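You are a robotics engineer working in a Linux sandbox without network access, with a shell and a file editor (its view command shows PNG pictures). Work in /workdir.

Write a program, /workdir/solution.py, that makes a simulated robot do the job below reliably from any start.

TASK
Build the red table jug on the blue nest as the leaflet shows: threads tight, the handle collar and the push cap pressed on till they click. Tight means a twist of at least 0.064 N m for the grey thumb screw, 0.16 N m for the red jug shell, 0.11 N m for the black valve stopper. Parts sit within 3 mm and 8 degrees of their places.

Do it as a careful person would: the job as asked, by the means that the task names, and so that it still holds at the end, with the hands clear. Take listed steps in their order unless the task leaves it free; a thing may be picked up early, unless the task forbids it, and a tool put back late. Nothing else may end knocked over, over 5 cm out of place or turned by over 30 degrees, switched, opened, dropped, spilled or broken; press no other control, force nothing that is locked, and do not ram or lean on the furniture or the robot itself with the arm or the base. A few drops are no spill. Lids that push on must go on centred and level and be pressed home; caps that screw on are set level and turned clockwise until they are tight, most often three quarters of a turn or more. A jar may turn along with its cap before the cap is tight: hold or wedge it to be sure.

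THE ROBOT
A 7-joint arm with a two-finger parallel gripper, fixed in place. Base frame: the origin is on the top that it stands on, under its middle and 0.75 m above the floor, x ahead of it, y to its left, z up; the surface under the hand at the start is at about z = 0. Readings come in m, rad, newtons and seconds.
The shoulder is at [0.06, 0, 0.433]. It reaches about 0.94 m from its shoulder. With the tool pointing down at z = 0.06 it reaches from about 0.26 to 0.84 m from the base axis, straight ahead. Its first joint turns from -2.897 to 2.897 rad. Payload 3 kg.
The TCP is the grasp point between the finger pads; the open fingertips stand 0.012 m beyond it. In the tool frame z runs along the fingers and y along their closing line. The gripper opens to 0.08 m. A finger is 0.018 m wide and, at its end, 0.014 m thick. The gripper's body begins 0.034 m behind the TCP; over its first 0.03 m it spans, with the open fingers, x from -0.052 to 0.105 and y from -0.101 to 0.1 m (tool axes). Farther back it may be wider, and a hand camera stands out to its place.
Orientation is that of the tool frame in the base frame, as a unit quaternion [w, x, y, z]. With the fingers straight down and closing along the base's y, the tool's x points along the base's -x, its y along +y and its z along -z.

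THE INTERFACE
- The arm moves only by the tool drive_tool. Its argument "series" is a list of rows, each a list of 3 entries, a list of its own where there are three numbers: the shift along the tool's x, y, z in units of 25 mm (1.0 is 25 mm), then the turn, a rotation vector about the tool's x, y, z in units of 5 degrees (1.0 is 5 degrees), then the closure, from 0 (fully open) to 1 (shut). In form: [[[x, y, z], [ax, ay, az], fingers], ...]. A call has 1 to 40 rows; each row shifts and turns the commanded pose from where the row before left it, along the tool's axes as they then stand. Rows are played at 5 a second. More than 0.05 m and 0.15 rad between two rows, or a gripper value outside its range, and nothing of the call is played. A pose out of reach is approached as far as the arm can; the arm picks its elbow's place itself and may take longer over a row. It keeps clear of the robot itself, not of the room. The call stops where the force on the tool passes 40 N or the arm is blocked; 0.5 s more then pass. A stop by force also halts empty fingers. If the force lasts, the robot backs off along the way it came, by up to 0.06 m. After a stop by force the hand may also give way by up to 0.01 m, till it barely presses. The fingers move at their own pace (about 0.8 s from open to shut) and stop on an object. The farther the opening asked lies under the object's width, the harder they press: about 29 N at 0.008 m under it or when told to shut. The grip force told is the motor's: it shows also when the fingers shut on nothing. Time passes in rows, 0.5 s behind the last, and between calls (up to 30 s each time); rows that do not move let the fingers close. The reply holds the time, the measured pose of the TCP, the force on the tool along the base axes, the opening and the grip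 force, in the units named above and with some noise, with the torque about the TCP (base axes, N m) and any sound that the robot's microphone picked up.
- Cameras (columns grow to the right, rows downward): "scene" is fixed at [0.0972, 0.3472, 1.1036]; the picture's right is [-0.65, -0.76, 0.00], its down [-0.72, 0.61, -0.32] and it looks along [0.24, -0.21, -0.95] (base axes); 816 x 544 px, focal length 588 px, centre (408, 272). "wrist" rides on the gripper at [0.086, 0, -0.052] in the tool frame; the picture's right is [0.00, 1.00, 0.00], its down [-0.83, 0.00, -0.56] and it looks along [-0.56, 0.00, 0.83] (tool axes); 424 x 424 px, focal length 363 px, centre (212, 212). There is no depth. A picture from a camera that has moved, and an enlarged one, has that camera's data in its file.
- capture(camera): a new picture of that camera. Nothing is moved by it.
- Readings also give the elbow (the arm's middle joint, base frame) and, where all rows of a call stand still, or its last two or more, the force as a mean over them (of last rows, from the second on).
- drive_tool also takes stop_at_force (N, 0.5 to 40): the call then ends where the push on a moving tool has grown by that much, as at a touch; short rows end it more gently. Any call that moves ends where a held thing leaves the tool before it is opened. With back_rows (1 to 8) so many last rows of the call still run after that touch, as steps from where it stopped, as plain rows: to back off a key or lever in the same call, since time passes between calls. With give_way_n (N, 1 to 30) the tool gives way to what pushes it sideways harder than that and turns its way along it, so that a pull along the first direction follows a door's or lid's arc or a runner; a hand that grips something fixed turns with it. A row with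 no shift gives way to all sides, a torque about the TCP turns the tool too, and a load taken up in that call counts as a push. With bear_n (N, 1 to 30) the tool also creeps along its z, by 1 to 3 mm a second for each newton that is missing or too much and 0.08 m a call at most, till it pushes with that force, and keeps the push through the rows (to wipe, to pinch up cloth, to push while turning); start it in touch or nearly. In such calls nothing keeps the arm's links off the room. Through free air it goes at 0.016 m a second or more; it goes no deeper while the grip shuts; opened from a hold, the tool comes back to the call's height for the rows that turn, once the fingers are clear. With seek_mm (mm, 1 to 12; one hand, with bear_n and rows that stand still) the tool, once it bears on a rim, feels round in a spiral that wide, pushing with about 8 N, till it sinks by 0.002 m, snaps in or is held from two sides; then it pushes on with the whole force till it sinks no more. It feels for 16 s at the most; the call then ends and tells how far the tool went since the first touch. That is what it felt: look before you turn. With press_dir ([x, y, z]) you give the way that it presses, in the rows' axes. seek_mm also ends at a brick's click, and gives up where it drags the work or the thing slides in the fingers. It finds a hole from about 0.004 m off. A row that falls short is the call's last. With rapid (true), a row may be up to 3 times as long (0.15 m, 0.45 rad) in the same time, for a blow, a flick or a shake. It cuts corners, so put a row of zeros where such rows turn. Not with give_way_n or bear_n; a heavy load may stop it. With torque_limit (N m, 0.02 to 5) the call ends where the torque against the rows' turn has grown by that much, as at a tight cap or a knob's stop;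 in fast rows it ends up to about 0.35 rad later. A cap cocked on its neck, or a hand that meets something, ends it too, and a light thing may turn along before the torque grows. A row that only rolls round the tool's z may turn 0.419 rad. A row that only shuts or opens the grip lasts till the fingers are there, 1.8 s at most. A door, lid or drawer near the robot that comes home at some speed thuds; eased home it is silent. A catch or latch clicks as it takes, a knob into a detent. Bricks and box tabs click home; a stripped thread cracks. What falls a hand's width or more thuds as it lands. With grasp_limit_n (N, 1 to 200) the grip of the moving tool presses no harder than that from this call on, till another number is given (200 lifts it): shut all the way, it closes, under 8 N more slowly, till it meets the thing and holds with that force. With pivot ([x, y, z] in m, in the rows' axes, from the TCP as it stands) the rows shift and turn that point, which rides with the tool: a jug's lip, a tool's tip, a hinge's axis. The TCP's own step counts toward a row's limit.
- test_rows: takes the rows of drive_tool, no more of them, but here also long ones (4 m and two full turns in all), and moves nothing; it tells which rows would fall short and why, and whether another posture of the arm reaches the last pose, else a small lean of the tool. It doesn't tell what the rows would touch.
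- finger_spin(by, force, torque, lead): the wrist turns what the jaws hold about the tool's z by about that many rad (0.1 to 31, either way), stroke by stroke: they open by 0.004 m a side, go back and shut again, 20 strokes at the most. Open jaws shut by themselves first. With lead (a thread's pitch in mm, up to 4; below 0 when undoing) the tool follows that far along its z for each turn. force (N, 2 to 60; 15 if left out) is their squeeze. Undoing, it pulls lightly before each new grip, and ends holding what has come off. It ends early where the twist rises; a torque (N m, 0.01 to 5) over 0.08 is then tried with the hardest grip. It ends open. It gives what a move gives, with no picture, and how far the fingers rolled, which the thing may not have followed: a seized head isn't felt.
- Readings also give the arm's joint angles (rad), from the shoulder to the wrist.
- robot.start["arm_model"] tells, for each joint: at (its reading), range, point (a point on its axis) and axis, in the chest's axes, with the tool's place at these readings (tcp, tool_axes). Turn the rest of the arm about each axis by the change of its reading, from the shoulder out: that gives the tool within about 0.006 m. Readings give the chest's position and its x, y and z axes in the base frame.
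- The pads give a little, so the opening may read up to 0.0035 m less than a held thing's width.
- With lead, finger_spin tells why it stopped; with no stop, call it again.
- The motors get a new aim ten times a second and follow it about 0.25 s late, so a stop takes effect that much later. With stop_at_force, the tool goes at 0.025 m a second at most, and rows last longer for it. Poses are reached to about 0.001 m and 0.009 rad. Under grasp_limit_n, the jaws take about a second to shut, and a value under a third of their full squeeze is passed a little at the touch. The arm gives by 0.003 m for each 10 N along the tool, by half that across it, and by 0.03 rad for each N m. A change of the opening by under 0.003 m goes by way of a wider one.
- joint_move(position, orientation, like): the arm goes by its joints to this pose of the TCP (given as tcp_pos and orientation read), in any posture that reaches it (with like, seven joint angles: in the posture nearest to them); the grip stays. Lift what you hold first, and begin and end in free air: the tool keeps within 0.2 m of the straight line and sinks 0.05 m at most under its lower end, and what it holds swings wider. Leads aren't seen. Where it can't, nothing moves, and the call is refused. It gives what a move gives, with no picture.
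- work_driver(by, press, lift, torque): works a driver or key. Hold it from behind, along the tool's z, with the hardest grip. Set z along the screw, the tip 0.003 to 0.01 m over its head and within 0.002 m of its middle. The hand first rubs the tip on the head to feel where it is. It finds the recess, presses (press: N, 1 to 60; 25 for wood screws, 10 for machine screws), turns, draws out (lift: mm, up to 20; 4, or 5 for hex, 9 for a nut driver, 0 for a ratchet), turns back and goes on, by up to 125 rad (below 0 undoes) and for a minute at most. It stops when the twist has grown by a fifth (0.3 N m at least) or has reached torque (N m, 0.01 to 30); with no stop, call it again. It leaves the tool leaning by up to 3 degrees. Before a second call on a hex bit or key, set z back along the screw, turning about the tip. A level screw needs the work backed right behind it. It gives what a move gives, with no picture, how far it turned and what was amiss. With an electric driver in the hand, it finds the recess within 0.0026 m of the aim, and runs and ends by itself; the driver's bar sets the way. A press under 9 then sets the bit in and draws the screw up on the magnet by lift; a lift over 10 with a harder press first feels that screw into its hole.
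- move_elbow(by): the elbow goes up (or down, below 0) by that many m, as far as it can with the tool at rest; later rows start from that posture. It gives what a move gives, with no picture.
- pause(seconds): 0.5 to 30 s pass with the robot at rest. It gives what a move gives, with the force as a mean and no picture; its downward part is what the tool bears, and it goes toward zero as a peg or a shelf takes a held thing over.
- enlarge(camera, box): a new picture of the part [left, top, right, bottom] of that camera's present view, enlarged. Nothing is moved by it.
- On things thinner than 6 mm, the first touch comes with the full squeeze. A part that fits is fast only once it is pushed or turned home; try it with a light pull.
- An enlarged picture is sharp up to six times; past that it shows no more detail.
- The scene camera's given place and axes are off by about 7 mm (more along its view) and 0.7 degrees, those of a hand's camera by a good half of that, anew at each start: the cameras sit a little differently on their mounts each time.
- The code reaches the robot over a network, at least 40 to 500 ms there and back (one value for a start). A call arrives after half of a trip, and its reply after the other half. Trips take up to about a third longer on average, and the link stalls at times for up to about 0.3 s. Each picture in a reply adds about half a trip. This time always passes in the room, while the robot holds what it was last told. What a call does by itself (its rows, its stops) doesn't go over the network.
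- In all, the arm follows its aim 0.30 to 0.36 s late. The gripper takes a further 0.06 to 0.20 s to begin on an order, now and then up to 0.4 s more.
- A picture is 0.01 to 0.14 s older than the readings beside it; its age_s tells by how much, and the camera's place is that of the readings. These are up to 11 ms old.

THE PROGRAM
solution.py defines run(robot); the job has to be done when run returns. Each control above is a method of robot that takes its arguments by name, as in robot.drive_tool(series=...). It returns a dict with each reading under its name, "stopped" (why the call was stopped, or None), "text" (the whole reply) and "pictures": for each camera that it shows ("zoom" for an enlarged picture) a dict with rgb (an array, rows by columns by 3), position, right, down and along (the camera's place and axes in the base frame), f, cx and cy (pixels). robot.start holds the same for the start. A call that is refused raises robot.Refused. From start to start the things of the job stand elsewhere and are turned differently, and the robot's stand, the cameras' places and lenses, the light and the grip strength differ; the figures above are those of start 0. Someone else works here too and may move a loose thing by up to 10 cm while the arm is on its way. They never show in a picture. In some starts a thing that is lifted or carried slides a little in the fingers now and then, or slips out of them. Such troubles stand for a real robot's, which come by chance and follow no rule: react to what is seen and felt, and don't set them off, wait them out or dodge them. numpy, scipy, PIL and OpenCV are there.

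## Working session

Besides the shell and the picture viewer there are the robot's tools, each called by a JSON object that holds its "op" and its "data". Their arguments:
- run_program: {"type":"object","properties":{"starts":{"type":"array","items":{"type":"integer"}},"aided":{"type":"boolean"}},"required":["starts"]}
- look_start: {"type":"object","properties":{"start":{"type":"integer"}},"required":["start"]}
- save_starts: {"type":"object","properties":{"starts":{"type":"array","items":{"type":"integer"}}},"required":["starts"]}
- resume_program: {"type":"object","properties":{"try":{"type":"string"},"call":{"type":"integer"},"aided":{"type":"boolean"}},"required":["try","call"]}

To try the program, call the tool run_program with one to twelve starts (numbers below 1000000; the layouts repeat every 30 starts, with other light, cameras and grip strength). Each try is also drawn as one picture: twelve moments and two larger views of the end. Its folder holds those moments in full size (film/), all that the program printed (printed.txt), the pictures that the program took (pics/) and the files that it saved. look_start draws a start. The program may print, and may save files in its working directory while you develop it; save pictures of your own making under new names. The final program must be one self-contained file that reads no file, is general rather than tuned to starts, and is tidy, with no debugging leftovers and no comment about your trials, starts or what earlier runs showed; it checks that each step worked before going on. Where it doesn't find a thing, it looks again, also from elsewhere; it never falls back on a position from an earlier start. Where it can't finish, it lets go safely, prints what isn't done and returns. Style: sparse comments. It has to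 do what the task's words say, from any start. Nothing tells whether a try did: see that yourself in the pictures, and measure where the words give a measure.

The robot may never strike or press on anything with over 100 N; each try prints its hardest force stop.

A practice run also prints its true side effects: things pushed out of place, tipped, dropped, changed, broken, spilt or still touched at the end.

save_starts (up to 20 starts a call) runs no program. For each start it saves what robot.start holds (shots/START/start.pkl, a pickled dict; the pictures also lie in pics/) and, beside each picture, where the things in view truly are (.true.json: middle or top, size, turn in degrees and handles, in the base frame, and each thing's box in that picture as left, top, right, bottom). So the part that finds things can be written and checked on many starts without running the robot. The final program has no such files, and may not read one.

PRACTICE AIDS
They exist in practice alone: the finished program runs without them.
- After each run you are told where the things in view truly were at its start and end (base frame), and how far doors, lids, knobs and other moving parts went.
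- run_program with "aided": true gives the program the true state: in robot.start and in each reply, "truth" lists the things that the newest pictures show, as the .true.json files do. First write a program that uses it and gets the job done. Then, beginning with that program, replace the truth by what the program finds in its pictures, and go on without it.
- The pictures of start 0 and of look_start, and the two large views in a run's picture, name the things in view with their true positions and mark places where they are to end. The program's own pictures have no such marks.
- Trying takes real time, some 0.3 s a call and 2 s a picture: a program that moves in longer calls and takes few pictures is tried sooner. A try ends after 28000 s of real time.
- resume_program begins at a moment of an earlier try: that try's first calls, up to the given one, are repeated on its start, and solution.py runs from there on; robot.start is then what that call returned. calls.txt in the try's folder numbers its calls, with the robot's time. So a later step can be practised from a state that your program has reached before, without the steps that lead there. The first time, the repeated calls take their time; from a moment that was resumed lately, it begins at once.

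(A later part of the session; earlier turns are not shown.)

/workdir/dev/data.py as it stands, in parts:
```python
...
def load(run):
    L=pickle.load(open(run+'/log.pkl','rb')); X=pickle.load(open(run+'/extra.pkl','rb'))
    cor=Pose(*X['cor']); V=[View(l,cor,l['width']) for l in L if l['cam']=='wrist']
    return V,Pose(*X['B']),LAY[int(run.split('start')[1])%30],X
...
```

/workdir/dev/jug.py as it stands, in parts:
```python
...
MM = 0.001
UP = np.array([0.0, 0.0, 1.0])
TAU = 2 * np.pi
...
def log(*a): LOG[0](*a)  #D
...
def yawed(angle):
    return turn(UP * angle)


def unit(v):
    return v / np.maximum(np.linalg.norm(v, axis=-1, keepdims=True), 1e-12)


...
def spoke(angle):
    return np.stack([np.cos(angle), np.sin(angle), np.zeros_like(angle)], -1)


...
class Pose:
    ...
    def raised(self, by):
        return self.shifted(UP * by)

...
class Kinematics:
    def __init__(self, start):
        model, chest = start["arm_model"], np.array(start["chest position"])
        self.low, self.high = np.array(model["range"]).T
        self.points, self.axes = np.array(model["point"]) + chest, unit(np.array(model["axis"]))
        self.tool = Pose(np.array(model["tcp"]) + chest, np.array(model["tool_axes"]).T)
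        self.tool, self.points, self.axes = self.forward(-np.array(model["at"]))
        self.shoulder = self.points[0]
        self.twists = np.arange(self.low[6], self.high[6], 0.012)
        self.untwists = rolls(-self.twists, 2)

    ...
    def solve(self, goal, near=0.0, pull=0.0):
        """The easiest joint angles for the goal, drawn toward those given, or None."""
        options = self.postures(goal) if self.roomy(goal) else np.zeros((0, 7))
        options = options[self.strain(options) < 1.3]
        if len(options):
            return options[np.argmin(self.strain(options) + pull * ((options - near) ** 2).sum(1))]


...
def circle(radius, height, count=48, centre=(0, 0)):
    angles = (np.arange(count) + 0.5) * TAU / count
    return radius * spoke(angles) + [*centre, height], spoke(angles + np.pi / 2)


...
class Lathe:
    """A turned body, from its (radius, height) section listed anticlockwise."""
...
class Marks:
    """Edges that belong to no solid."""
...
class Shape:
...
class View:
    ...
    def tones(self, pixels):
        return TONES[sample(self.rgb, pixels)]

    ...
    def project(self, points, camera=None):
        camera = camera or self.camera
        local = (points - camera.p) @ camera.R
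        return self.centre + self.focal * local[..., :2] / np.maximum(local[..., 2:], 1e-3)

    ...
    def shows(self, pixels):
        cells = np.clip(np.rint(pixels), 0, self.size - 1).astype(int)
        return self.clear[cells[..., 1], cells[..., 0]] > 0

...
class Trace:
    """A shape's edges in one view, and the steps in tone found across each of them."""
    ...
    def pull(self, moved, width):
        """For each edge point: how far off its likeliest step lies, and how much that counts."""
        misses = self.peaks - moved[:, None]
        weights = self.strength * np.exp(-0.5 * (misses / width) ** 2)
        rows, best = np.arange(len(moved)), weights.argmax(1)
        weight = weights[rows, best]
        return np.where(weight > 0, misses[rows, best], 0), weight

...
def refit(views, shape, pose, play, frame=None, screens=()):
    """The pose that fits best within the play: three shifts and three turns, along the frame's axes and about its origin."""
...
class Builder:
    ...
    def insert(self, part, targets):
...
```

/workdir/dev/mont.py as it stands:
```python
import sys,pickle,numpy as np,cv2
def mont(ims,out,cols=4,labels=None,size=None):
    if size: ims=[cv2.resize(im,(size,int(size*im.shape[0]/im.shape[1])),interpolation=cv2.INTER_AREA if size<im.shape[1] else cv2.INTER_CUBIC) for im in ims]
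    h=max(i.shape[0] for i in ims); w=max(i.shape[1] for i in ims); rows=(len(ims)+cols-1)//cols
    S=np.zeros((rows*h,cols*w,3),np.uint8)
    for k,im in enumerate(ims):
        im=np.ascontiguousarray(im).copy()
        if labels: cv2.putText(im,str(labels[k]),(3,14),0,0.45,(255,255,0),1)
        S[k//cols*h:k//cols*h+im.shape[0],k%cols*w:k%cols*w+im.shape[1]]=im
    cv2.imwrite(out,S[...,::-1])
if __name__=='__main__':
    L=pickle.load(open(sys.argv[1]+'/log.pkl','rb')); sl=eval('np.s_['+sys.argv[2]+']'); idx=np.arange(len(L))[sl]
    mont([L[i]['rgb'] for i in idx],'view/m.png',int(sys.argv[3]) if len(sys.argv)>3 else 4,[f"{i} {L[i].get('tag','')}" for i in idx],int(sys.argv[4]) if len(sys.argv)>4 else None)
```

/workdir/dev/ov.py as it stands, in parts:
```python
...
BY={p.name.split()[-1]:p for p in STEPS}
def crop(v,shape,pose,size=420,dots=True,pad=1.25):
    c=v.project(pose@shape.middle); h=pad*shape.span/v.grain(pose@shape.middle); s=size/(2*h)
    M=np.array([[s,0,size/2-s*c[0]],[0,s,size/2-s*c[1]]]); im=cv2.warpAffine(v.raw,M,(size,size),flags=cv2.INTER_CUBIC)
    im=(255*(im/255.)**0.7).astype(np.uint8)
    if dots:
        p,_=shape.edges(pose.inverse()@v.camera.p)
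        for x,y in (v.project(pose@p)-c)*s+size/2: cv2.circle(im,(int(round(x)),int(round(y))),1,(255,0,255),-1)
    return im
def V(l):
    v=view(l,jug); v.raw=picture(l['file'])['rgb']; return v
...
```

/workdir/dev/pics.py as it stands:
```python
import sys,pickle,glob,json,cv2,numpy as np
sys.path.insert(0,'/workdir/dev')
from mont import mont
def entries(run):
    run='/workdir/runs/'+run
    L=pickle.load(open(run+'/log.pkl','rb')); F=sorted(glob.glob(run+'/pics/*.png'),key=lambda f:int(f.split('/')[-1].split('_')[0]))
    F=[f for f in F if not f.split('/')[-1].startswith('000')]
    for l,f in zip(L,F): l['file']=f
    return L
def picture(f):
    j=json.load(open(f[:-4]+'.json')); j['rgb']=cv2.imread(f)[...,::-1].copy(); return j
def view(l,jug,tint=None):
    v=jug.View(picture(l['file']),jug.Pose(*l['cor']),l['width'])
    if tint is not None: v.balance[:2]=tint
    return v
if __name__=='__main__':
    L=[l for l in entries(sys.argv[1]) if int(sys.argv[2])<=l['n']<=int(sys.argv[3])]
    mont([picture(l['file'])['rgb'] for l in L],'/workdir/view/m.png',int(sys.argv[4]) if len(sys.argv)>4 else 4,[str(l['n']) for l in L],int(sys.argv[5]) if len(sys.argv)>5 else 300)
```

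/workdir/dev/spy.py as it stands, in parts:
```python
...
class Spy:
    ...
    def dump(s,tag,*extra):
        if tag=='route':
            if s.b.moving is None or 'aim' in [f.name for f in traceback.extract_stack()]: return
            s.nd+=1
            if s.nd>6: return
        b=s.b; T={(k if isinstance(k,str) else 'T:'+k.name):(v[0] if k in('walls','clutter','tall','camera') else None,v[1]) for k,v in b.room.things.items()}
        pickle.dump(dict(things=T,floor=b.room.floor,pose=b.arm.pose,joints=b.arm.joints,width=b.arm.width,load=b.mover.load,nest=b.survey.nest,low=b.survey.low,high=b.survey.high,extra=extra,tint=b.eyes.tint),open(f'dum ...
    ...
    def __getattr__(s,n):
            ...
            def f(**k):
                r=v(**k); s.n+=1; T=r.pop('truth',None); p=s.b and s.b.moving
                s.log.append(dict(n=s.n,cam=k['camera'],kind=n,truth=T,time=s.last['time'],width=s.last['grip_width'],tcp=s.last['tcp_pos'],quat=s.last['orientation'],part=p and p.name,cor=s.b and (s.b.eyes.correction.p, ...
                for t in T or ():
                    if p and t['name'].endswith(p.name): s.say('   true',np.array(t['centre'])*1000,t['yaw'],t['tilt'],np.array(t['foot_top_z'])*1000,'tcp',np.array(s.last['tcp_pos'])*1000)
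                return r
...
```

```bash
cd /workdir; cat dev/dims2.py dev/ov.py; python3 dev/pics.py 024_start9 1093 1123 4 320
```

```text
import sys; sys.path.insert(0,'/workdir/dev')
from ov import *
import glob
def groups(runs,part):
    """[views, pose, zfree] per pick (two sights) and per inspection"""
    out=[]
    for run in runs:
        L={l['n']:l for l in entries(run)}; N=sorted(L); prev=None
        for line in open(f'/workdir/runs/{run}/log.txt'):
            w=line.split()
            if len(w)<4 or part.name not in line or w[2] not in('sight','inspect'): continue
            n=int(w[1][1:]); p=logged(run,n)
            if w[2]=='sight':
                if prev is not None and n-prev<4 and abs(p.p[2])<2.5*MM and float(w[-2])>.33:
                    t=[t for t in L[n]['truth'] or() if t['name'].endswith(part.name)]
                    if t and t[0]['tilt']==0: out.append([[V(L[prev]),V(L[n])],Pose(p.p*[1,1,0],yawed(np.radians(t[0]['yaw']))),False])
                prev=n
            elif n in L: out.append([[V(L[k]) for k in N[N.index(n)-1:N.index(n)+1]],p,True])
    return out
def score(G,shape,w=0.2*MM):
    s=n=0
    for views,pose,_ in G:
        for v in views:
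            t=Trace(v,shape,pose,0.8*MM)
            if len(t.points): s+=t.pull(np.zeros(len(t.points)),max(w/t.grain,.8))[1].mean(); n+=1
    return s/n
def repose(G,shape):
    for g in G: g[1]=refit(g[0],shape,g[1],[1*MM,1*MM,1*MM*g[2],0,0,0])[0]
def tune(G,make,x,names=None,rounds=3):
    x=np.array(x,float)
    for r in range(rounds):
        repose(G,make(*x)); base=score(G,make(*x)); print(r,round(base,3),x,flush=True)
        for i in range(len(x)):
            for d in (np.array([-.8,-.4,.4,.8]) if r<2 else np.array([-.2,.2]))+x[i]:
                y=x.copy(); y[i]=d; s=score(G,make(*y))
                if s>base+2e-4: base,x=s,y
    repose(G,make(*x)); print('end',round(score(G,make(*x)),3),x.round(2).tolist(),'z',[round(g[1].p[2]/MM,1) for g in G if g[2]]); return x
def show(G,shape,k=6):
    I=[(v,g[1]) for g in G for v in g[0]]; I=I[::max(len(I)//k,1)][:k]
    mont([crop(v,shape,p,400,1,1.0) for v,p in I],'/workdir/view/m.png',3)
import sys; sys.path.insert(0,'/workdir/dev')
from pics import *
import jug; from jug import *
import re
np.set_printoptions(precision=2,suppress=True,linewidth=200)
BY={p.name.split()[-1]:p for p in STEPS}
def crop(v,shape,pose,size=420,dots=True,pad=1.25):
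    c=v.project(pose@shape.middle); h=pad*shape.span/v.grain(pose@shape.middle); s=size/(2*h)
    M=np.array([[s,0,size/2-s*c[0]],[0,s,size/2-s*c[1]]]); im=cv2.warpAffine(v.raw,M,(size,size),flags=cv2.INTER_CUBIC)
    im=(255*(im/255.)**0.7).astype(np.uint8)
    if dots:
        p,_=shape.edges(pose.inverse()@v.camera.p)
        for x,y in (v.project(pose@p)-c)*s+size/2: cv2.circle(im,(int(round(x)),int(round(y))),1,(255,0,255),-1)
    return im
def V(l):
    v=view(l,jug); v.raw=picture(l['file'])['rgb']; return v
def logged(run,n):
    for line in open(f'/workdir/runs/{run}/log.txt'):
        if f' #{n} ' in line and any(k in line for k in(' sight ',' held ',' inspect ')):
            g=[np.array(x.split(),float) for x in re.findall(r'\[([^\]]*)\]',line)]
            return Pose(g[{'sight':1,'held':2,'inspect':0}[line.split()[2]]]*MM)
if __name__=='__main__':
    run,name=sys.argv[1:3]; L={l['n']:l for l in entries(run)}; ims=[]
    for n in map(int,sys.argv[3:]): ims+=[crop(V(L[n]),BY[name].shape,logged(run,n),400,d) for d in(0,1)]
    mont(ims[::2]+ims[1::2],'/workdir/view/m.png',len(ims)//2)
```

View /workdir/view/m.png

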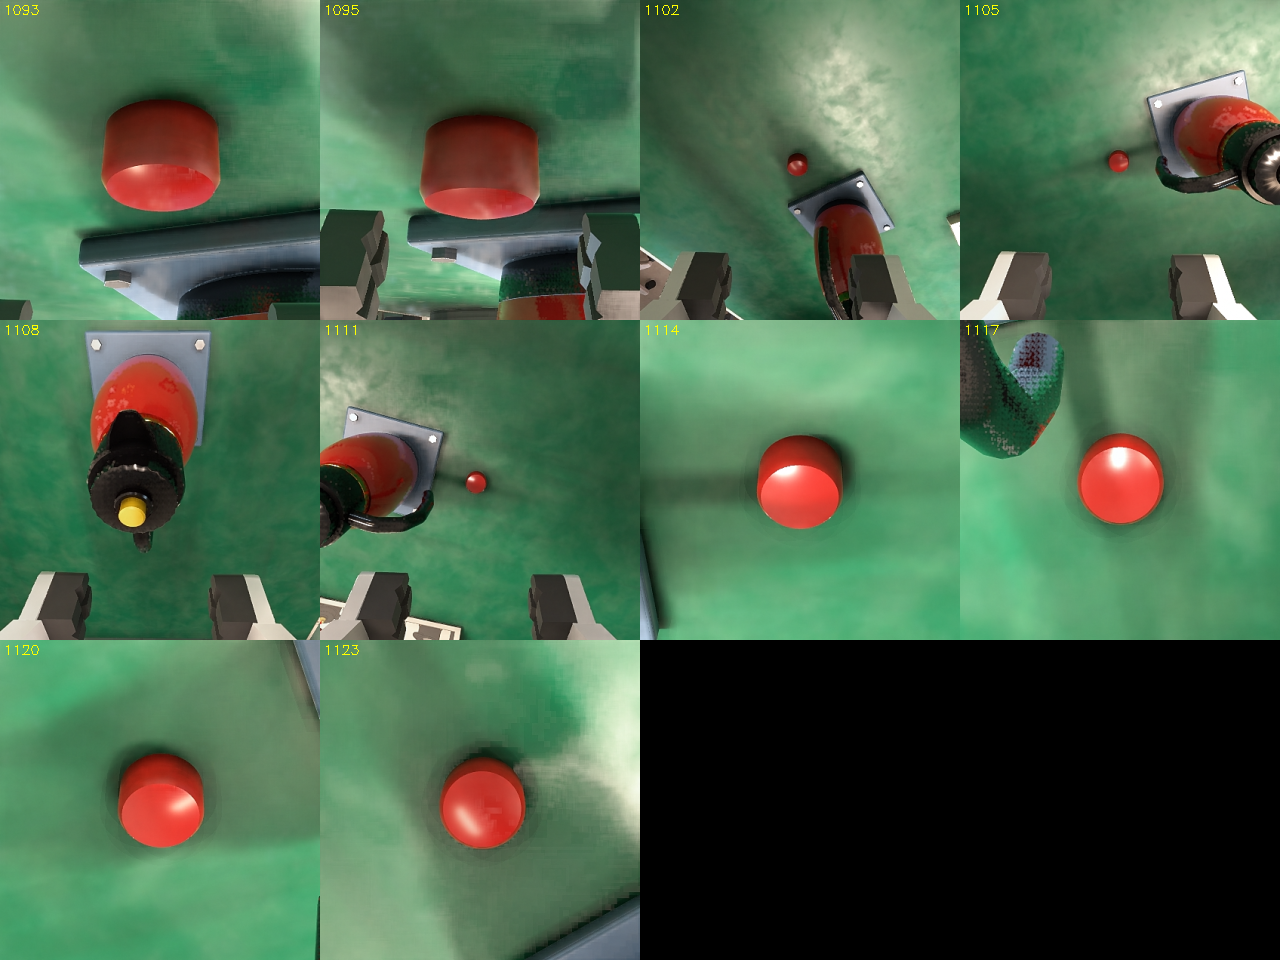

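```bash
cd /workdir; cat > dev/hough.py <<'P'
import sys; sys.path.insert(0,'/workdir/dev')
from ov import *
import glob,os
SEAT=dict(foot=12,screw=25.3,cushion=45.3,liner=51.6,gasket=156,shell=28.3,ring=149.3,strainer=135.3,collar=158,stopper=183.2,pin=188,cap=206)
def bias(run):
    l=[l for l in open(f'/workdir/runs/{run}/log.txt') if ' cal ' in l][-1]
    return np.array(re.findall(r'\[([^\]]*)\]',l)[-1].split(),float)*MM
def groups(part,runs,far=0.26,where='table',most=14):
    key=part.name.split()[-1]; out=[]
    for run in runs:
        b=bias(run); G={}
        for l in entries(run):
            if l['cam']!='wrist' or 'file' not in l or l['part'] is None: continue
            for t in l['truth'] or():
                if t['name'].endswith(part.name) and t['tilt']==0:
                    z=t['foot_top_z'][0]*1000
                    if (where=='table' and z<1.1) or (where=='jug' and abs(z-SEAT[key])<1.1 and l['width']>0.001):
                        c=np.array(t['centre'])-b; c[2]=0 if where=='table' else SEAT[key]*MM
                        if key=='collar': c[:2]+=0.0185*spoke(np.radians(t['yaw']))[:2]
                        j=json.load(open(l['file'][:-4]+'.json'))
                        if np.linalg.norm(np.array(j['position'])-c-part.top*UP)<far and l['part']==part.name: G.setdefault((tuple(t['centre'][:2]),t['yaw']),[]).append((l,c))
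        for k,ls in G.items():
            vs=[V(l) for l,_ in ls[:5]]; c=ls[0][1]; vs=[v for v in vs if v.shows(v.project(c+part.top*UP))]
            if len(vs)>=2: out.append([vs,Pose(c,yawed(np.radians(k[1]))),run])
    return out[::max(len(out)//most,1)][:most]
def repose(G,shape,play=1.2):
    S=[]
    for g in G: g[1],s=refit(g[0],shape,g[1],[play*MM,play*MM,0,0,0,0]); S.append(s)
    return np.round(S,2)
def hough(G,part,rr,zz):
    A=np.arange(40)*TAU/40; U=spoke(A); H=np.zeros((len(zz),len(rr))); N=H.copy()
    P=rr[None,:,None,None]*U+zz[:,None,None,None]*UP; T=spoke(A+np.pi/2)
    for views,pose,_ in G:
        for v in views:
            W=pose@P; px=v.project(W); d=unit(v.project(pose@(P+1e-4*T))-px); n=d[...,::-1]*[1,-1]
            sh=px.shape; f=lambda q:v.tones(q.reshape(sh[0],-1,2)).reshape(*sh[:3],3)
            s=np.linalg.norm(f(px+n)-f(px-n),axis=-1); s=s**2/(s**2+0.2**2); ok=v.shows(px)
            H+=(s*ok).sum(-1); N+=ok.sum(-1)
    return H/np.maximum(N,1)
def panel(part,G,r0,r1,z0,z1,size=420):
    step=max(r1-r0,z1-z0)/140; rr=np.arange(r0,r1,step)*MM; zz=np.arange(z0,z1,step)*MM; H=hough(G,part,rr,zz)
    H=(H-H.min())/(H.max()-H.min()); im=cv2.applyColorMap((255*H).astype(np.uint8),cv2.COLORMAP_INFERNO)[::-1,:,::-1]
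    im=np.ascontiguousarray(cv2.resize(im,None,fx=3,fy=3,interpolation=cv2.INTER_CUBIC))
    f=lambda r,z:(int(round(((r-r0)/step+.5)*3)),int(round(im.shape[0]-((z-z0)/step+.5)*3)))
    for r,z in part.shape.solids[0].section/MM: cv2.circle(im,f(r,z),3,(0,255,0),1)
    pk=(H==ndimage.maximum_filter(H,9))&(H>.4); print(part.name,len(G),sorted([(round(rr[j]/MM,1),round(zz[i]/MM,1),round(H[i,j],2)) for i,j in zip(*np.nonzero(pk))],key=lambda t:-t[2])[:9].__repr__().replace('np.float64','').replace('((','(').replace('), (',' ').replace('))',')'))
    out=np.zeros((size+3,size+3,3),np.uint8); out[:im.shape[0],:im.shape[1]]=im[:size+3,:size+3]; return out
RUNS=[os.path.basename(r) for r in sorted(glob.glob('/workdir/runs/02[24-9]_*')+glob.glob('/workdir/runs/03*_*')) if os.path.exists(r+'/log.pkl')]
if __name__=='__main__':
    ims=[]
    for k in sys.argv[1:]:
        part=BY[k]; G=groups(part,RUNS); print(repose(G,part.shape)); R,T=part.shape.solids[0].radius/MM,part.top/MM
        ims.append(panel(part,G,max(R-38,0) if k!='foot' else 5,R+4,max(T-44,-3),T+4))
    mont(ims,'/workdir/view/m.png',3,sys.argv[1:],423)
P
time python3 dev/hough.py foot screw cushion cap pin stopper
```

```text
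[0.43 0.38 0.37 0.39 0.37 0.36 0.27 0.38 0.4  0.39 0.35]
jug foot 11 [(10.5 23.0 1.0) 39.4 27.5 0.99) 15.9 23.4 0.96) 43.2 24.0 0.9) 37.5 6.0 0.76) 38.7 8.9 0.73) 45.5 18.9 0.63) 42.9 -0.1 0.61) 16.2 12.8 0.61)]
[0.57 0.57 0.55 0.42 0.53 0.53 0.49 0.52 0.56 0.47]
thumb screw 10 [(15.0 20.5 1.0) 5.1 24.5 0.88) 16.2 9.7 0.79) 3.9 25.6 0.59) 5.1 20.5 0.51) 0.0 17.8 0.44)]
[0.55 0.57 0.53 0.55 0.6  0.59 0.43 0.46 0.35 0.34 0.35 0.34 0.42 0.55]
cushion 14 [(5.3 7.2 1.0) 28.6 19.3 0.71) 26.0 19.3 0.65) 3.5 4.4 0.59) 28.8 2.6 0.51) 0.7 1.4 0.48) 0.0 12.1 0.43)]
[0.46 0.42 0.43 0.26]
push cap 4 [(12.9 17.7 1.0) 14.2 16.3 0.91) 14.5 1.8 0.85) 14.5 -0.9 0.48) 14.7 9.9 0.43) 14.7 8.9 0.42) 11.9 -3.0 0.41)]
[0.68 0.53 0.66 0.58 0.44 0.54 0.53 0.64 0.6  0.58 0.64 0.5  0.53 0.61]
valve pin 14 [(6.9 29.2 1.0) 4.0 1.3 0.76) 6.9 18.0 0.6) 0.0 21.8 0.42)]
[0.41 0.56 0.52 0.47 0.55 0.52 0.54 0.49 0.53 0.56 0.52 0.57 0.61 0.52]
valve stopper 14 [(7.8 28.2 1.0) 24.2 22.0 0.76) 10.5 27.2 0.7) 5.0 23.8 0.66) 0.0 27.5 0.6) 0.0 13.0 0.57) 9.5 18.2 0.52) 10.2 20.2 0.52) 24.5 11.0 0.51)]
real	1m27.174s
user	1m37.773s
sys	0m3.721s
```

View /workdir/view/m.png

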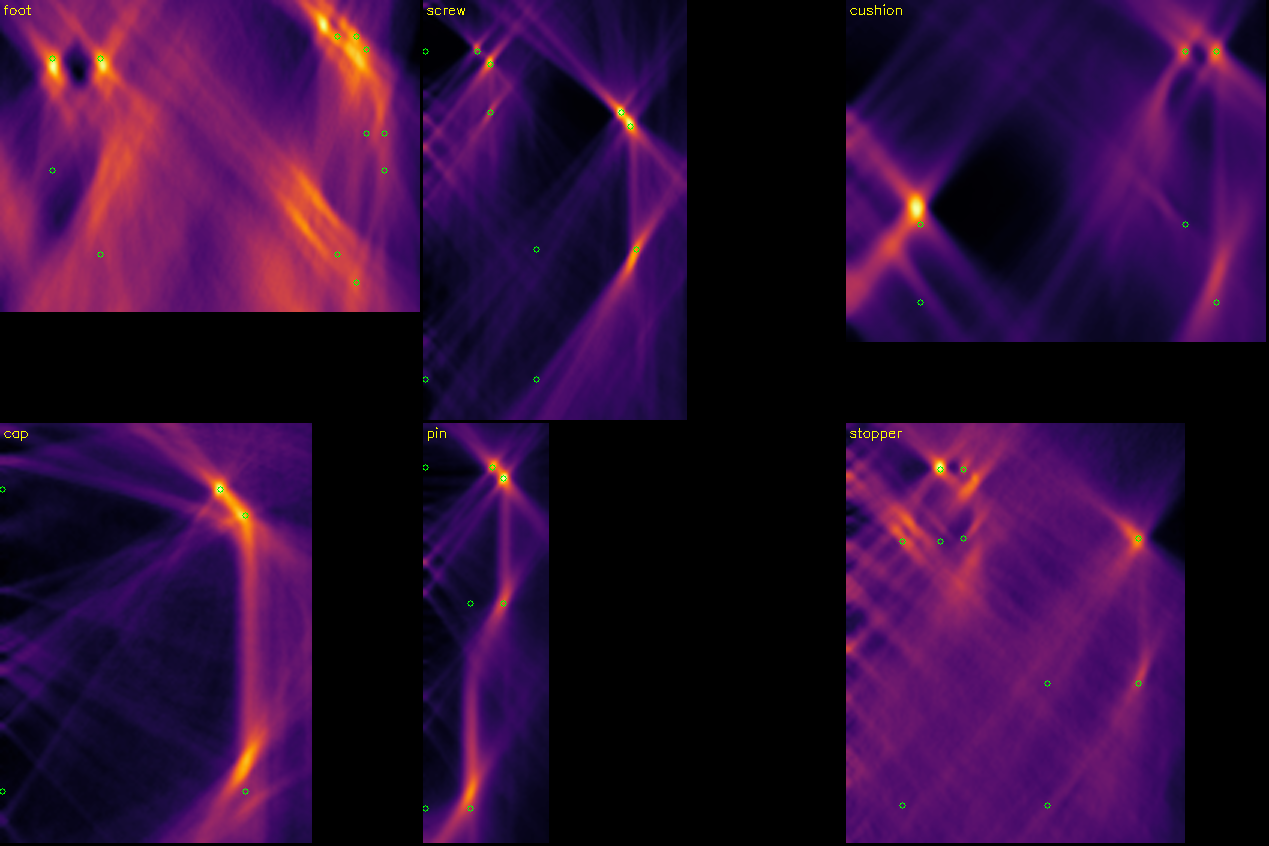

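```bash
cd /workdir; cat > /tmp/f.py <<'P'
import sys; sys.path.insert(0,'/workdir/dev')
from hough import *
G=groups(FOOT,[r for r in RUNS if r.startswith('024')],most=30); pickle.dump(G,open('/tmp/Gfoot.pkl','wb'))
I=[(v,g[1]) for g in G for v in g[0]]; print(len(G),len(I))
def c2(v,p):
    im=crop(v,FOOT.shape,p,420,0,.8); return np.clip(255*(im/255.)**0.75,0,255).astype(np.uint8)
mont([c2(v,p) for v,p in I[1::7][:6]],'/workdir/view/m.png',3,None,420)
P
python3 /tmp/f.py
```

```text
8 38
```

View /workdir/view/m.png

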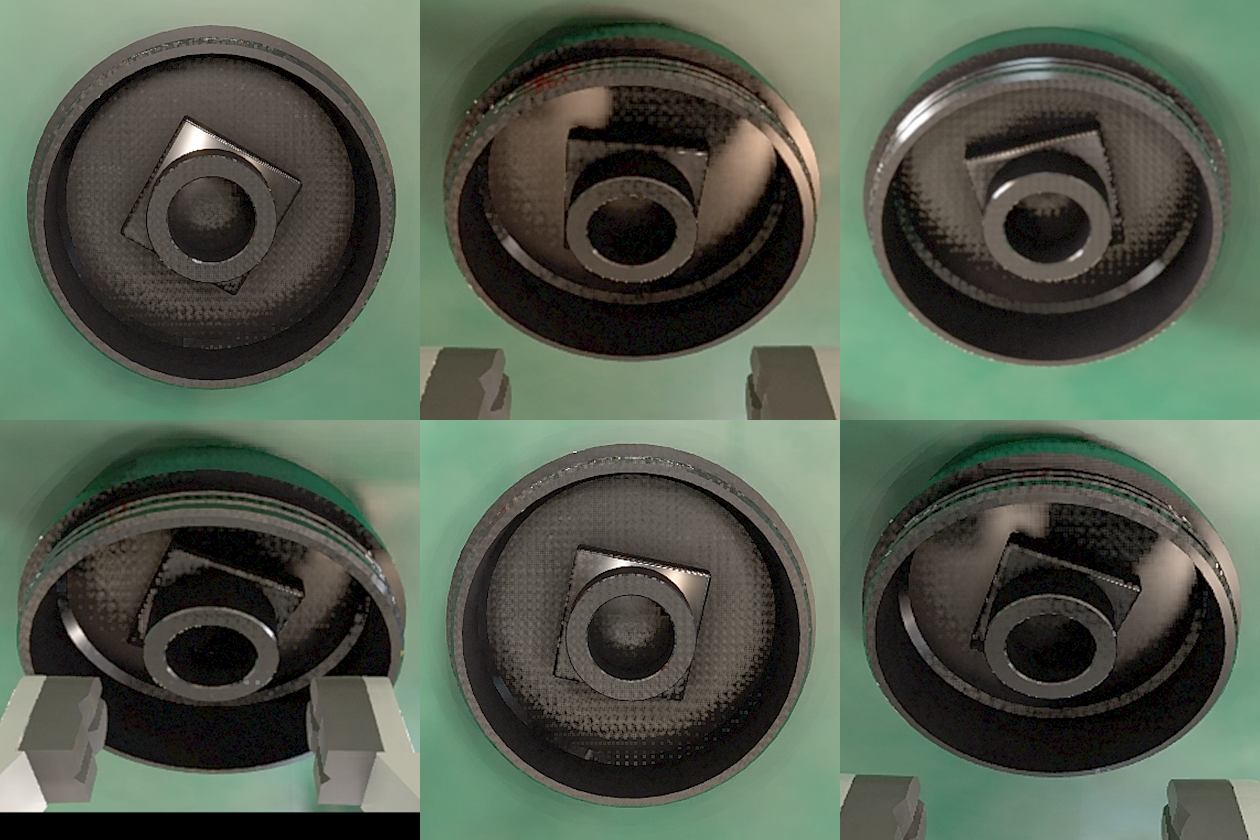

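```bash
cd /workdir; cat > /tmp/f.py <<'P'
import sys; sys.path.insert(0,'/workdir/dev')
from hough import *
G=pickle.load(open('/tmp/Gfoot.pkl','rb')); P0=[g[1].p.copy() for g in G]
sh=Shape(Marks(circle(10.5*MM,23.2*MM),circle(15.8*MM,23.2*MM)))
print(repose(G,sh)); print(np.array([g[1].p-p for g,p in zip(G,P0)])[:,:2].T/MM)
ims=[panel(FOOT,G,30,50,10,30),panel(FOOT,G,30,50,-3,17),panel(FOOT,G,4,24,8,28)]
mont(ims,'/workdir/view/m.png',3,None,423)
P
python3 /tmp/f.py
```

```text
[0.55 0.57 0.54 0.38 0.52 0.61 0.5  0.51]
[[ 1.16 -0.28  0.14 -1.26  0.43 -0.35  1.    1.42]
 [ 0.   -1.14 -0.62 -0.23 -1.09 -0.38  0.39 -0.8 ]]
jug foot 8 [(39.4 27.4 1.0) 43.1 24.3 0.91) 42.6 26.3 0.87) 40.9 26.0 0.77) 41.6 27.3 0.77) 38.1 10.0 0.71) 45.6 18.0 0.63) 33.7 14.7 0.41) 42.7 11.3 0.4)]
jug foot 8 [(37.1 6.1 1.0) 38.6 8.9 0.97) 40.7 6.3 0.85) 42.7 0.1 0.77) 45.3 16.9 0.72) 35.1 -1.1 0.69) 34.9 0.1 0.68) 37.0 -2.9 0.67) 41.9 3.7 0.67)]
jug foot 8 [(10.4 22.9 1.0) 15.9 23.0 0.96) 18.6 13.7 0.59) 15.7 8.3 0.58) 17.7 11.7 0.57) 15.9 11.9 0.56) 19.4 15.0 0.54) 20.9 17.6 0.52) 19.9 18.6 0.52)]
```

View /workdir/view/m.png

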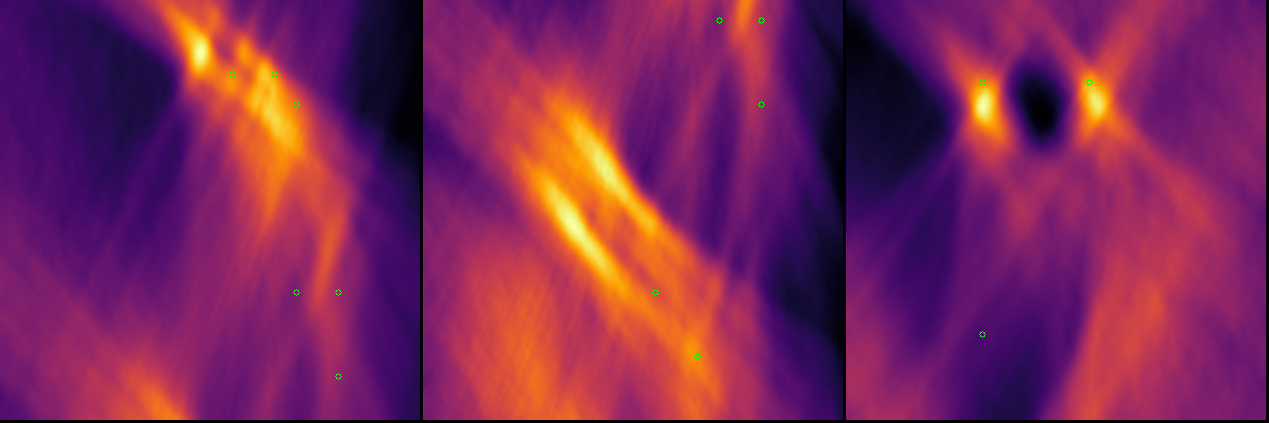

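```bash
cd /workdir; cat > dev/zs.py <<'P'
import sys; sys.path.insert(0,'/workdir/dev')
from hough import *
import collections
D=collections.defaultdict(list); E=collections.defaultdict(list)
for run in [r for r in RUNS if r[:3] in sys.argv[1:]]:
    b=bias(run)/MM; last=None; row=[]
    for line in open(f'/workdir/runs/{run}/log.txt'):
        g=[np.array(x.replace(',',' ').split(),float) for x in re.findall(r'\[([^\]]*)\]',line)] if ' true ' in line or ' inspect ' in line else None
        if ' true ' in line: last=g
        elif ' inspect ' in line:
            k=line.split()[4]; part=BY[k]
            if k=='collar': z=last[1][1]-36.5
            else: z=last[0][2]-part.top/MM/2
            D[k].append((g[0][2]-z,z)); row.append(f'{k[:4]}{g[0][2]-z:+.1f}')
            if k!='collar': E[k].append(((g[0]+g[1])/2+b-last[0])[:2])
    print(run,' '.join(row))
for k,v in D.items(): v=np.array(v); print(k,len(v),'dz',v[:,0].mean().round(2),'z',np.sort(v[:,1]).round(1),'xy rms',np.sqrt((np.array(E[k])**2).mean()).round(2) if k in E else'')
P
python3 dev/zs.py 024
```

```text
Traceback (most recent call last):
  File "/workdir/dev/zs.py", line 11, in <module>
    k=line.split()[4]; part=BY[k]
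                            ~~^^^
KeyError: '[443.12'
```

```bash
cd /workdir; sed -i "s/k=line.split()\[4\]/k=line.split('[')[0].split()[-1]/" dev/zs.py; python3 dev/zs.py 024
```

```text
024_start0 foot-1.8 scre-1.1 scre-0.9 cush-0.3 line-0.8 gask-0.5 shel-0.9 shel-1.4
024_start1 foot-1.6 scre-0.0 scre-0.1 cush-0.0 line-0.4 gask+0.5 shel-0.8 shel-1.3
024_start11 foot-1.3 scre+0.3 scre+0.1 cush+0.2 line-0.3 gask+0.3 shel-0.3 shel-0.9
024_start22 
024_start3 foot-1.7 scre-0.5 scre-0.6 cush-0.1 line-0.7 gask-0.3 shel-0.5 shel-1.4 ring-0.3 stra+0.1 coll-2.0 coll-1.3 stop+0.6 stop+0.7 pin+0.6 cap-1.7
024_start5 foot-1.2 scre-0.2 scre-0.3 cush-0.1
024_start6 foot-2.1 foot-4.9
024_start9 foot-1.9 scre-1.2 scre-1.5 cush-0.7 line-1.1 gask-0.8 shel-1.1 shel-1.6 ring-0.5 stra-0.9 coll-2.1 coll-2.3 stop-0.3 stop-0.1 pin+0.8
foot 8 dz -2.05 z [11.8 11.8 11.8 11.8 11.8 11.8 11.8 16.8] xy rms 1.27
screw 12 dz -0.51 z [25.4 25.4 25.4 25.4 25.4 25.4 29.4 29.4 29.4 29.4 29.4 29.4] xy rms 0.35
cushion 6 dz -0.17 z [45.3 45.3 45.3 45.3 45.3 45.3] xy rms 0.39
liner 5 dz -0.66 z [51.9 51.9 51.9 51.9 51.9] xy rms 0.44
gasket 5 dz -0.19 z [156.7 156.7 156.7 156.7 156.7] xy rms 0.39
shell 10 dz -1.01 z [28.7 28.7 28.7 28.7 28.7 32.7 32.7 32.7 32.7 32.7] xy rms 0.42
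ring 2 dz -0.41 z [149.5 149.5] xy rms 0.3
strainer 2 dz -0.41 z [135.4 135.4] xy rms 0.49
collar 4 dz -1.95 z [158.5 158.5 159.5 159.5] xy rms 
stopper 4 dz 0.24 z [182. 182. 185. 185.] xy rms 0.38
pin 2 dz 0.68 z [186.8 186.8] xy rms 0.55
cap 1 dz -1.7 z [206.1] xy rms 0.3
```

```bash
cd /workdir; cat > dev/tune.py <<'P'
import sys; sys.path.insert(0,'/workdir/dev')
from hough import *
def data(k):
    f=f'/tmp/G_{k}.pkl'
    if not os.path.exists(f):
        runs=[r for r in RUNS if r.startswith('024')]; G=groups(BY[k],runs,most=9)+groups(BY[k],runs,where='jug',most=6)
        for g in G: g[1]=g[1].raised(-.4*MM)
        pickle.dump(G,open(f,'wb'))
    return pickle.load(open(f,'rb'))
def tune(k,section=None,plain=None,rounds=5):
    part=BY[k]; G=data(k); L=part.shape.solids[0]; S=L.section/MM if section is None else np.array(section,float); plain=L.plain if plain is None else plain; S0=S.copy(); n=len(S)
    for it in range(rounds+1):
        shape=Shape(Lathe(*S,plain=plain),*(part.shape.solids[1:] if k=='collar' else ())); sc=[]
        for g in G: g[1],s=refit(g[0],shape,g[1],[.7*MM,.7*MM,.7*MM*(g[1].p[2]>.005),0,0,.02*(k=='collar')]); sc.append(s)
        if it in(0,rounds): print(k,'score',np.mean(sc).round(3),'min',np.min(sc).round(2),'z',[round(g[1].p[2]/MM+.4,1) for g in G if g[1].p[2]>.005].__repr__().replace('np.float64',''))
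        N=np.eye(2*n)*4; b=((S0-S).ravel())*1.0; W=np.zeros(n); C=np.zeros(n)
        for views,pose,_ in G:
            rows=[];ws=[];ms=[]
            for v in views:
                t=Trace(v,shape,pose,1.2*MM)
                if len(t.points)<5: continue
                sp=max((.6 if it<2 else .3)*MM/t.grain,.8); miss,w=t.pull(np.zeros(len(t.points)),sp)
                rz=np.c_[np.hypot(*t.points[:,:2].T),t.points[:,2]]/MM; rad=unit(t.points*[1,1,0])
                d=lambda e:((v.project(pose@(t.points+e*MM))-t.pixels)*t.normals).sum(1)
                dr,dz=d(rad),d(UP); J=np.zeros((len(rz),2*n+3)); J[:,-3],J[:,-2],J[:,-1]=d(np.eye(3)[0]),d(np.eye(3)[1]),dz*(pose.p[2]>.005)
                A,B=S,np.roll(S,-1,0); u=np.clip(((rz[:,None]-A)*(B-A)).sum(-1)/np.maximum(((B-A)**2).sum(-1),1e-9),0,1); dist=np.linalg.norm(rz[:,None]-A-u[...,None]*(B-A),axis=-1); i=dist.argmin(1); r=np.arange(len(rz)); u=u[r,i]; on=dist[r,i]<.01
                for idx,s in((i,1-u),((i+1)%n,u)):
                    J[r,2*idx]+=on*s*dr; J[r,2*idx+1]+=on*s*dz; m=on&(s>.999); np.add.at(W,idx[m],w[m]); np.add.at(C,idx[m],1)
                rows.append(J/sp); ws.append(w); ms.append(miss/sp)
            if not rows: continue
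            J,w,m=np.vstack(rows),np.concatenate(ws),np.concatenate(ms); H=J.T*w@J; H[-3:,-3:]+=np.eye(3); g=J.T@(w*m); K=H[:-3,-3:]@np.linalg.inv(H[-3:,-3:])
            N+=(H[:-3,:-3]-K@H[-3:,:-3])/8; b+=(g[:-3]-K@g[-3:])/8
        if it<rounds: S=S+1.5*np.linalg.solve(N,b).reshape(n,2).clip(-.6,.6)*(S0[:,:1]>0); S[:,1]=np.maximum(S[:,1],0)
    print('  ',' '.join(f'({r:.1f},{z:.1f})'+(f'{w/c:.2f}' if c>20 else '') for (r,z),w,c in zip(S,W,C)),flush=True)
    return S
if __name__=='__main__':
    for k in sys.argv[1:]: tune(k)
P
cat > /tmp/f.py <<'P'
import sys; sys.path.insert(0,'/workdir/dev')
from tune import *
tune('foot',[(0,0),(42.7,0),(45.4,11),(45.5,17.3),(43.3,17.3),(43.3,25),(41.6,27),(39.4,27),(39.4,7.7),(37.4,5.7),(15.9,5.7),(15.9,22.8),(10.4,22.8),(10.4,12),(0,12)],(),7)
tune('cap',[(0,0),(13,0),(14.5,1.5),(14.4,16.3),(12.9,17.8),(0,17.8)])
tune('cushion',[(5.3,0),(27.3,0),(28.7,1.5),(28.6,19.4),(26.1,19.4),(26.1,7.2),(5.3,7.2)])
for k in('pin','screw'): tune(k)
P
(python3 /tmp/f.py > /tmp/o1.txt 2>&1 &  python3 dev/tune.py stopper shell liner gasket ring strainer collar > /tmp/o2.txt 2>&1; wait); cat /tmp/o1.txt /tmp/o2.txt
```

```text
foot score 0.511 min 0.38 z [(11.8), (12.3), (12.3), (12.0), (12.9), (11.9)]
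foot score 0.613 min 0.4 z [(11.7), (12.1), (12.2), (12.0), (12.4), (11.8)]
   (0.0,0.0) (44.3,2.1)0.57 (45.5,10.5)0.52 (45.9,16.6)0.69 (43.2,18.5)0.54 (43.2,24.9)0.67 (42.0,26.6)0.67 (39.9,26.6)0.75 (40.0,6.8)0.70 (38.0,4.6)0.71 (15.7,6.1)0.42 (15.9,22.3)0.68 (10.7,22.0)0.74 (10.7,11.3)0.31 (0.0,12.0)
cap score 0.501 min 0.3 z [(204.7)]
cap score 0.601 min 0.53 z [(205.5)]
   (0.0,0.0) (13.1,0.0) (14.5,0.7)0.90 (14.5,14.8)0.46 (13.1,17.1)0.76 (0.0,17.8)
cushion score 0.541 min 0.41 z [(45.3), (45.6), (45.7), (45.5), (45.5), (44.8)]
cushion score 0.585 min 0.44 z [(45.6), (45.9), (46.0), (45.9), (45.8), (45.0)]
   (5.5,1.0)0.59 (27.3,0.0) (28.6,1.6)0.78 (28.6,19.1)0.69 (26.1,19.1)0.65 (26.2,6.8)0.32 (5.4,7.1)0.81
pin score 0.529 min 0.41 z [(188.4), (188.1)]
pin score 0.606 min 0.41 z [(187.5), (187.4)]
   (0.0,0.0) (3.9,1.4)0.78 (3.9,18.1) (6.9,18.6)0.68 (7.1,29.6)0.81 (6.1,30.7)0.65 (0.0,30.3)
screw score 0.536 min 0.43 z [(24.9), (25.7), (25.8), (25.1), (25.4), (24.3)]
screw score 0.552 min 0.44 z [(24.9), (25.7), (25.9), (25.2), (25.6), (24.2)]
   (0.0,0.0) (9.3,0.1)0.52 (8.6,10.0) (16.1,9.3)0.90 (15.8,19.2)0.71 (15.1,20.5)0.64 (5.0,20.3)0.62 (5.0,23.6)0.52 (4.0,25.4)0.51 (0.0,25.3)
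stopper score 0.482 min 0.33 z []
stopper score 0.611 min 0.54 z []
   (4.6,0.0) (16.9,0.6)0.65 (16.6,10.2) (24.4,11.4)0.76 (24.1,22.5)0.68 (10.3,23.3)0.63 (9.7,28.6)0.61 (7.7,28.7)0.82 (7.1,22.3)0.49 (4.7,22.6)0.67
shell score 0.565 min 0.44 z [(27.7), (27.8), (28.2), (27.7), (27.8)]
shell score 0.6 min 0.44 z [(27.7), (27.9), (28.2), (27.8), (27.4)]
   (44.4,0.0)0.08 (46.4,0.8)0.75 (48.7,23.7)0.70 (48.6,50.6)0.56 (45.5,80.7)0.62 (40.0,103.8)0.71 (31.1,121.7)0.62 (25.6,121.5)0.50 (25.6,142.6)0.66 (14.5,142.4)0.70 (14.7,137.7)0.24 (23.0,138.0) (23.3,118.7)0.22 (38.0,100.0) (44.5,50.0)
liner score 0.446 min 0.4 z [(51.5), (51.9), (52.0), (51.6), (51.2)]
liner score 0.509 min 0.43 z [(51.7), (52.0), (52.1), (51.6), (51.4)]
   (0.0,0.0) (24.7,0.2)0.24 (27.3,10.5)0.60 (34.8,33.3)0.64 (35.1,49.8)0.60 (34.6,69.8)0.52 (28.5,83.2)0.62 (18.7,92.1)0.42 (18.4,112.4)0.61 (14.5,111.7)0.53 (14.4,80.0)0.04 (0.0,80.0)
gasket score 0.528 min 0.43 z [(156.6), (157.5), (157.3), (156.8), (156.4)]
gasket score 0.639 min 0.48 z [(156.2), (157.1), (156.9), (156.3), (155.9)]
   (18.5,1.7)0.63 (22.1,0.1)0.87 (22.1,10.0)0.84 (21.0,11.4)0.55 (14.4,11.2)0.82 (14.4,8.2)0.77 (19.0,8.0)
ring score 0.457 min 0.36 z [(149.7), (148.4)]
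ring score 0.545 min 0.36 z [(149.0), (147.5)]
   (26.2,1.3)0.56 (29.6,0.5)0.72 (29.5,9.7)0.66 (26.2,9.0)0.61
strainer score 0.457 min 0.32 z [(135.9), (135.0)]
strainer score 0.521 min 0.35 z [(135.4), (134.4)]
   (0.0,0.0) (12.7,0.4)0.45 (13.1,35.4) (17.8,36.0)0.60 (18.1,45.6)0.81 (16.9,45.5)0.69 (17.1,37.4)0.39 (12.7,37.7)0.60 (12.3,2.3)0.54 (0.0,2.0)
numpy/_core/fromnumeric.py:3860: RuntimeWarning: Mean of empty slice.
  return _methods._mean(a, axis=axis, dtype=dtype,
numpy/_core/_methods.py:144: RuntimeWarning: invalid value encountered in scalar divide
  ret = ret.dtype.type(ret / rcount)
Traceback (most recent call last):
  File "/workdir/dev/tune.py", line 37, in <module>
    for k in sys.argv[1:]: tune(k)
                           ~~~~^^^
  File "/workdir/dev/tune.py", line 15, in tune
    if it in(0,rounds): print(k,'score',np.mean(sc).round(3),'min',np.min(sc).round(2),'z',[round(g[1].p[2]/MM+.4,1) for g in G if g[1].p[2]>.005].__repr__().replace('np.float64',''))
                                                                   ~~~~~~^^^^
ValueError: zero-size array to reduction operation minimum which has no identity
```

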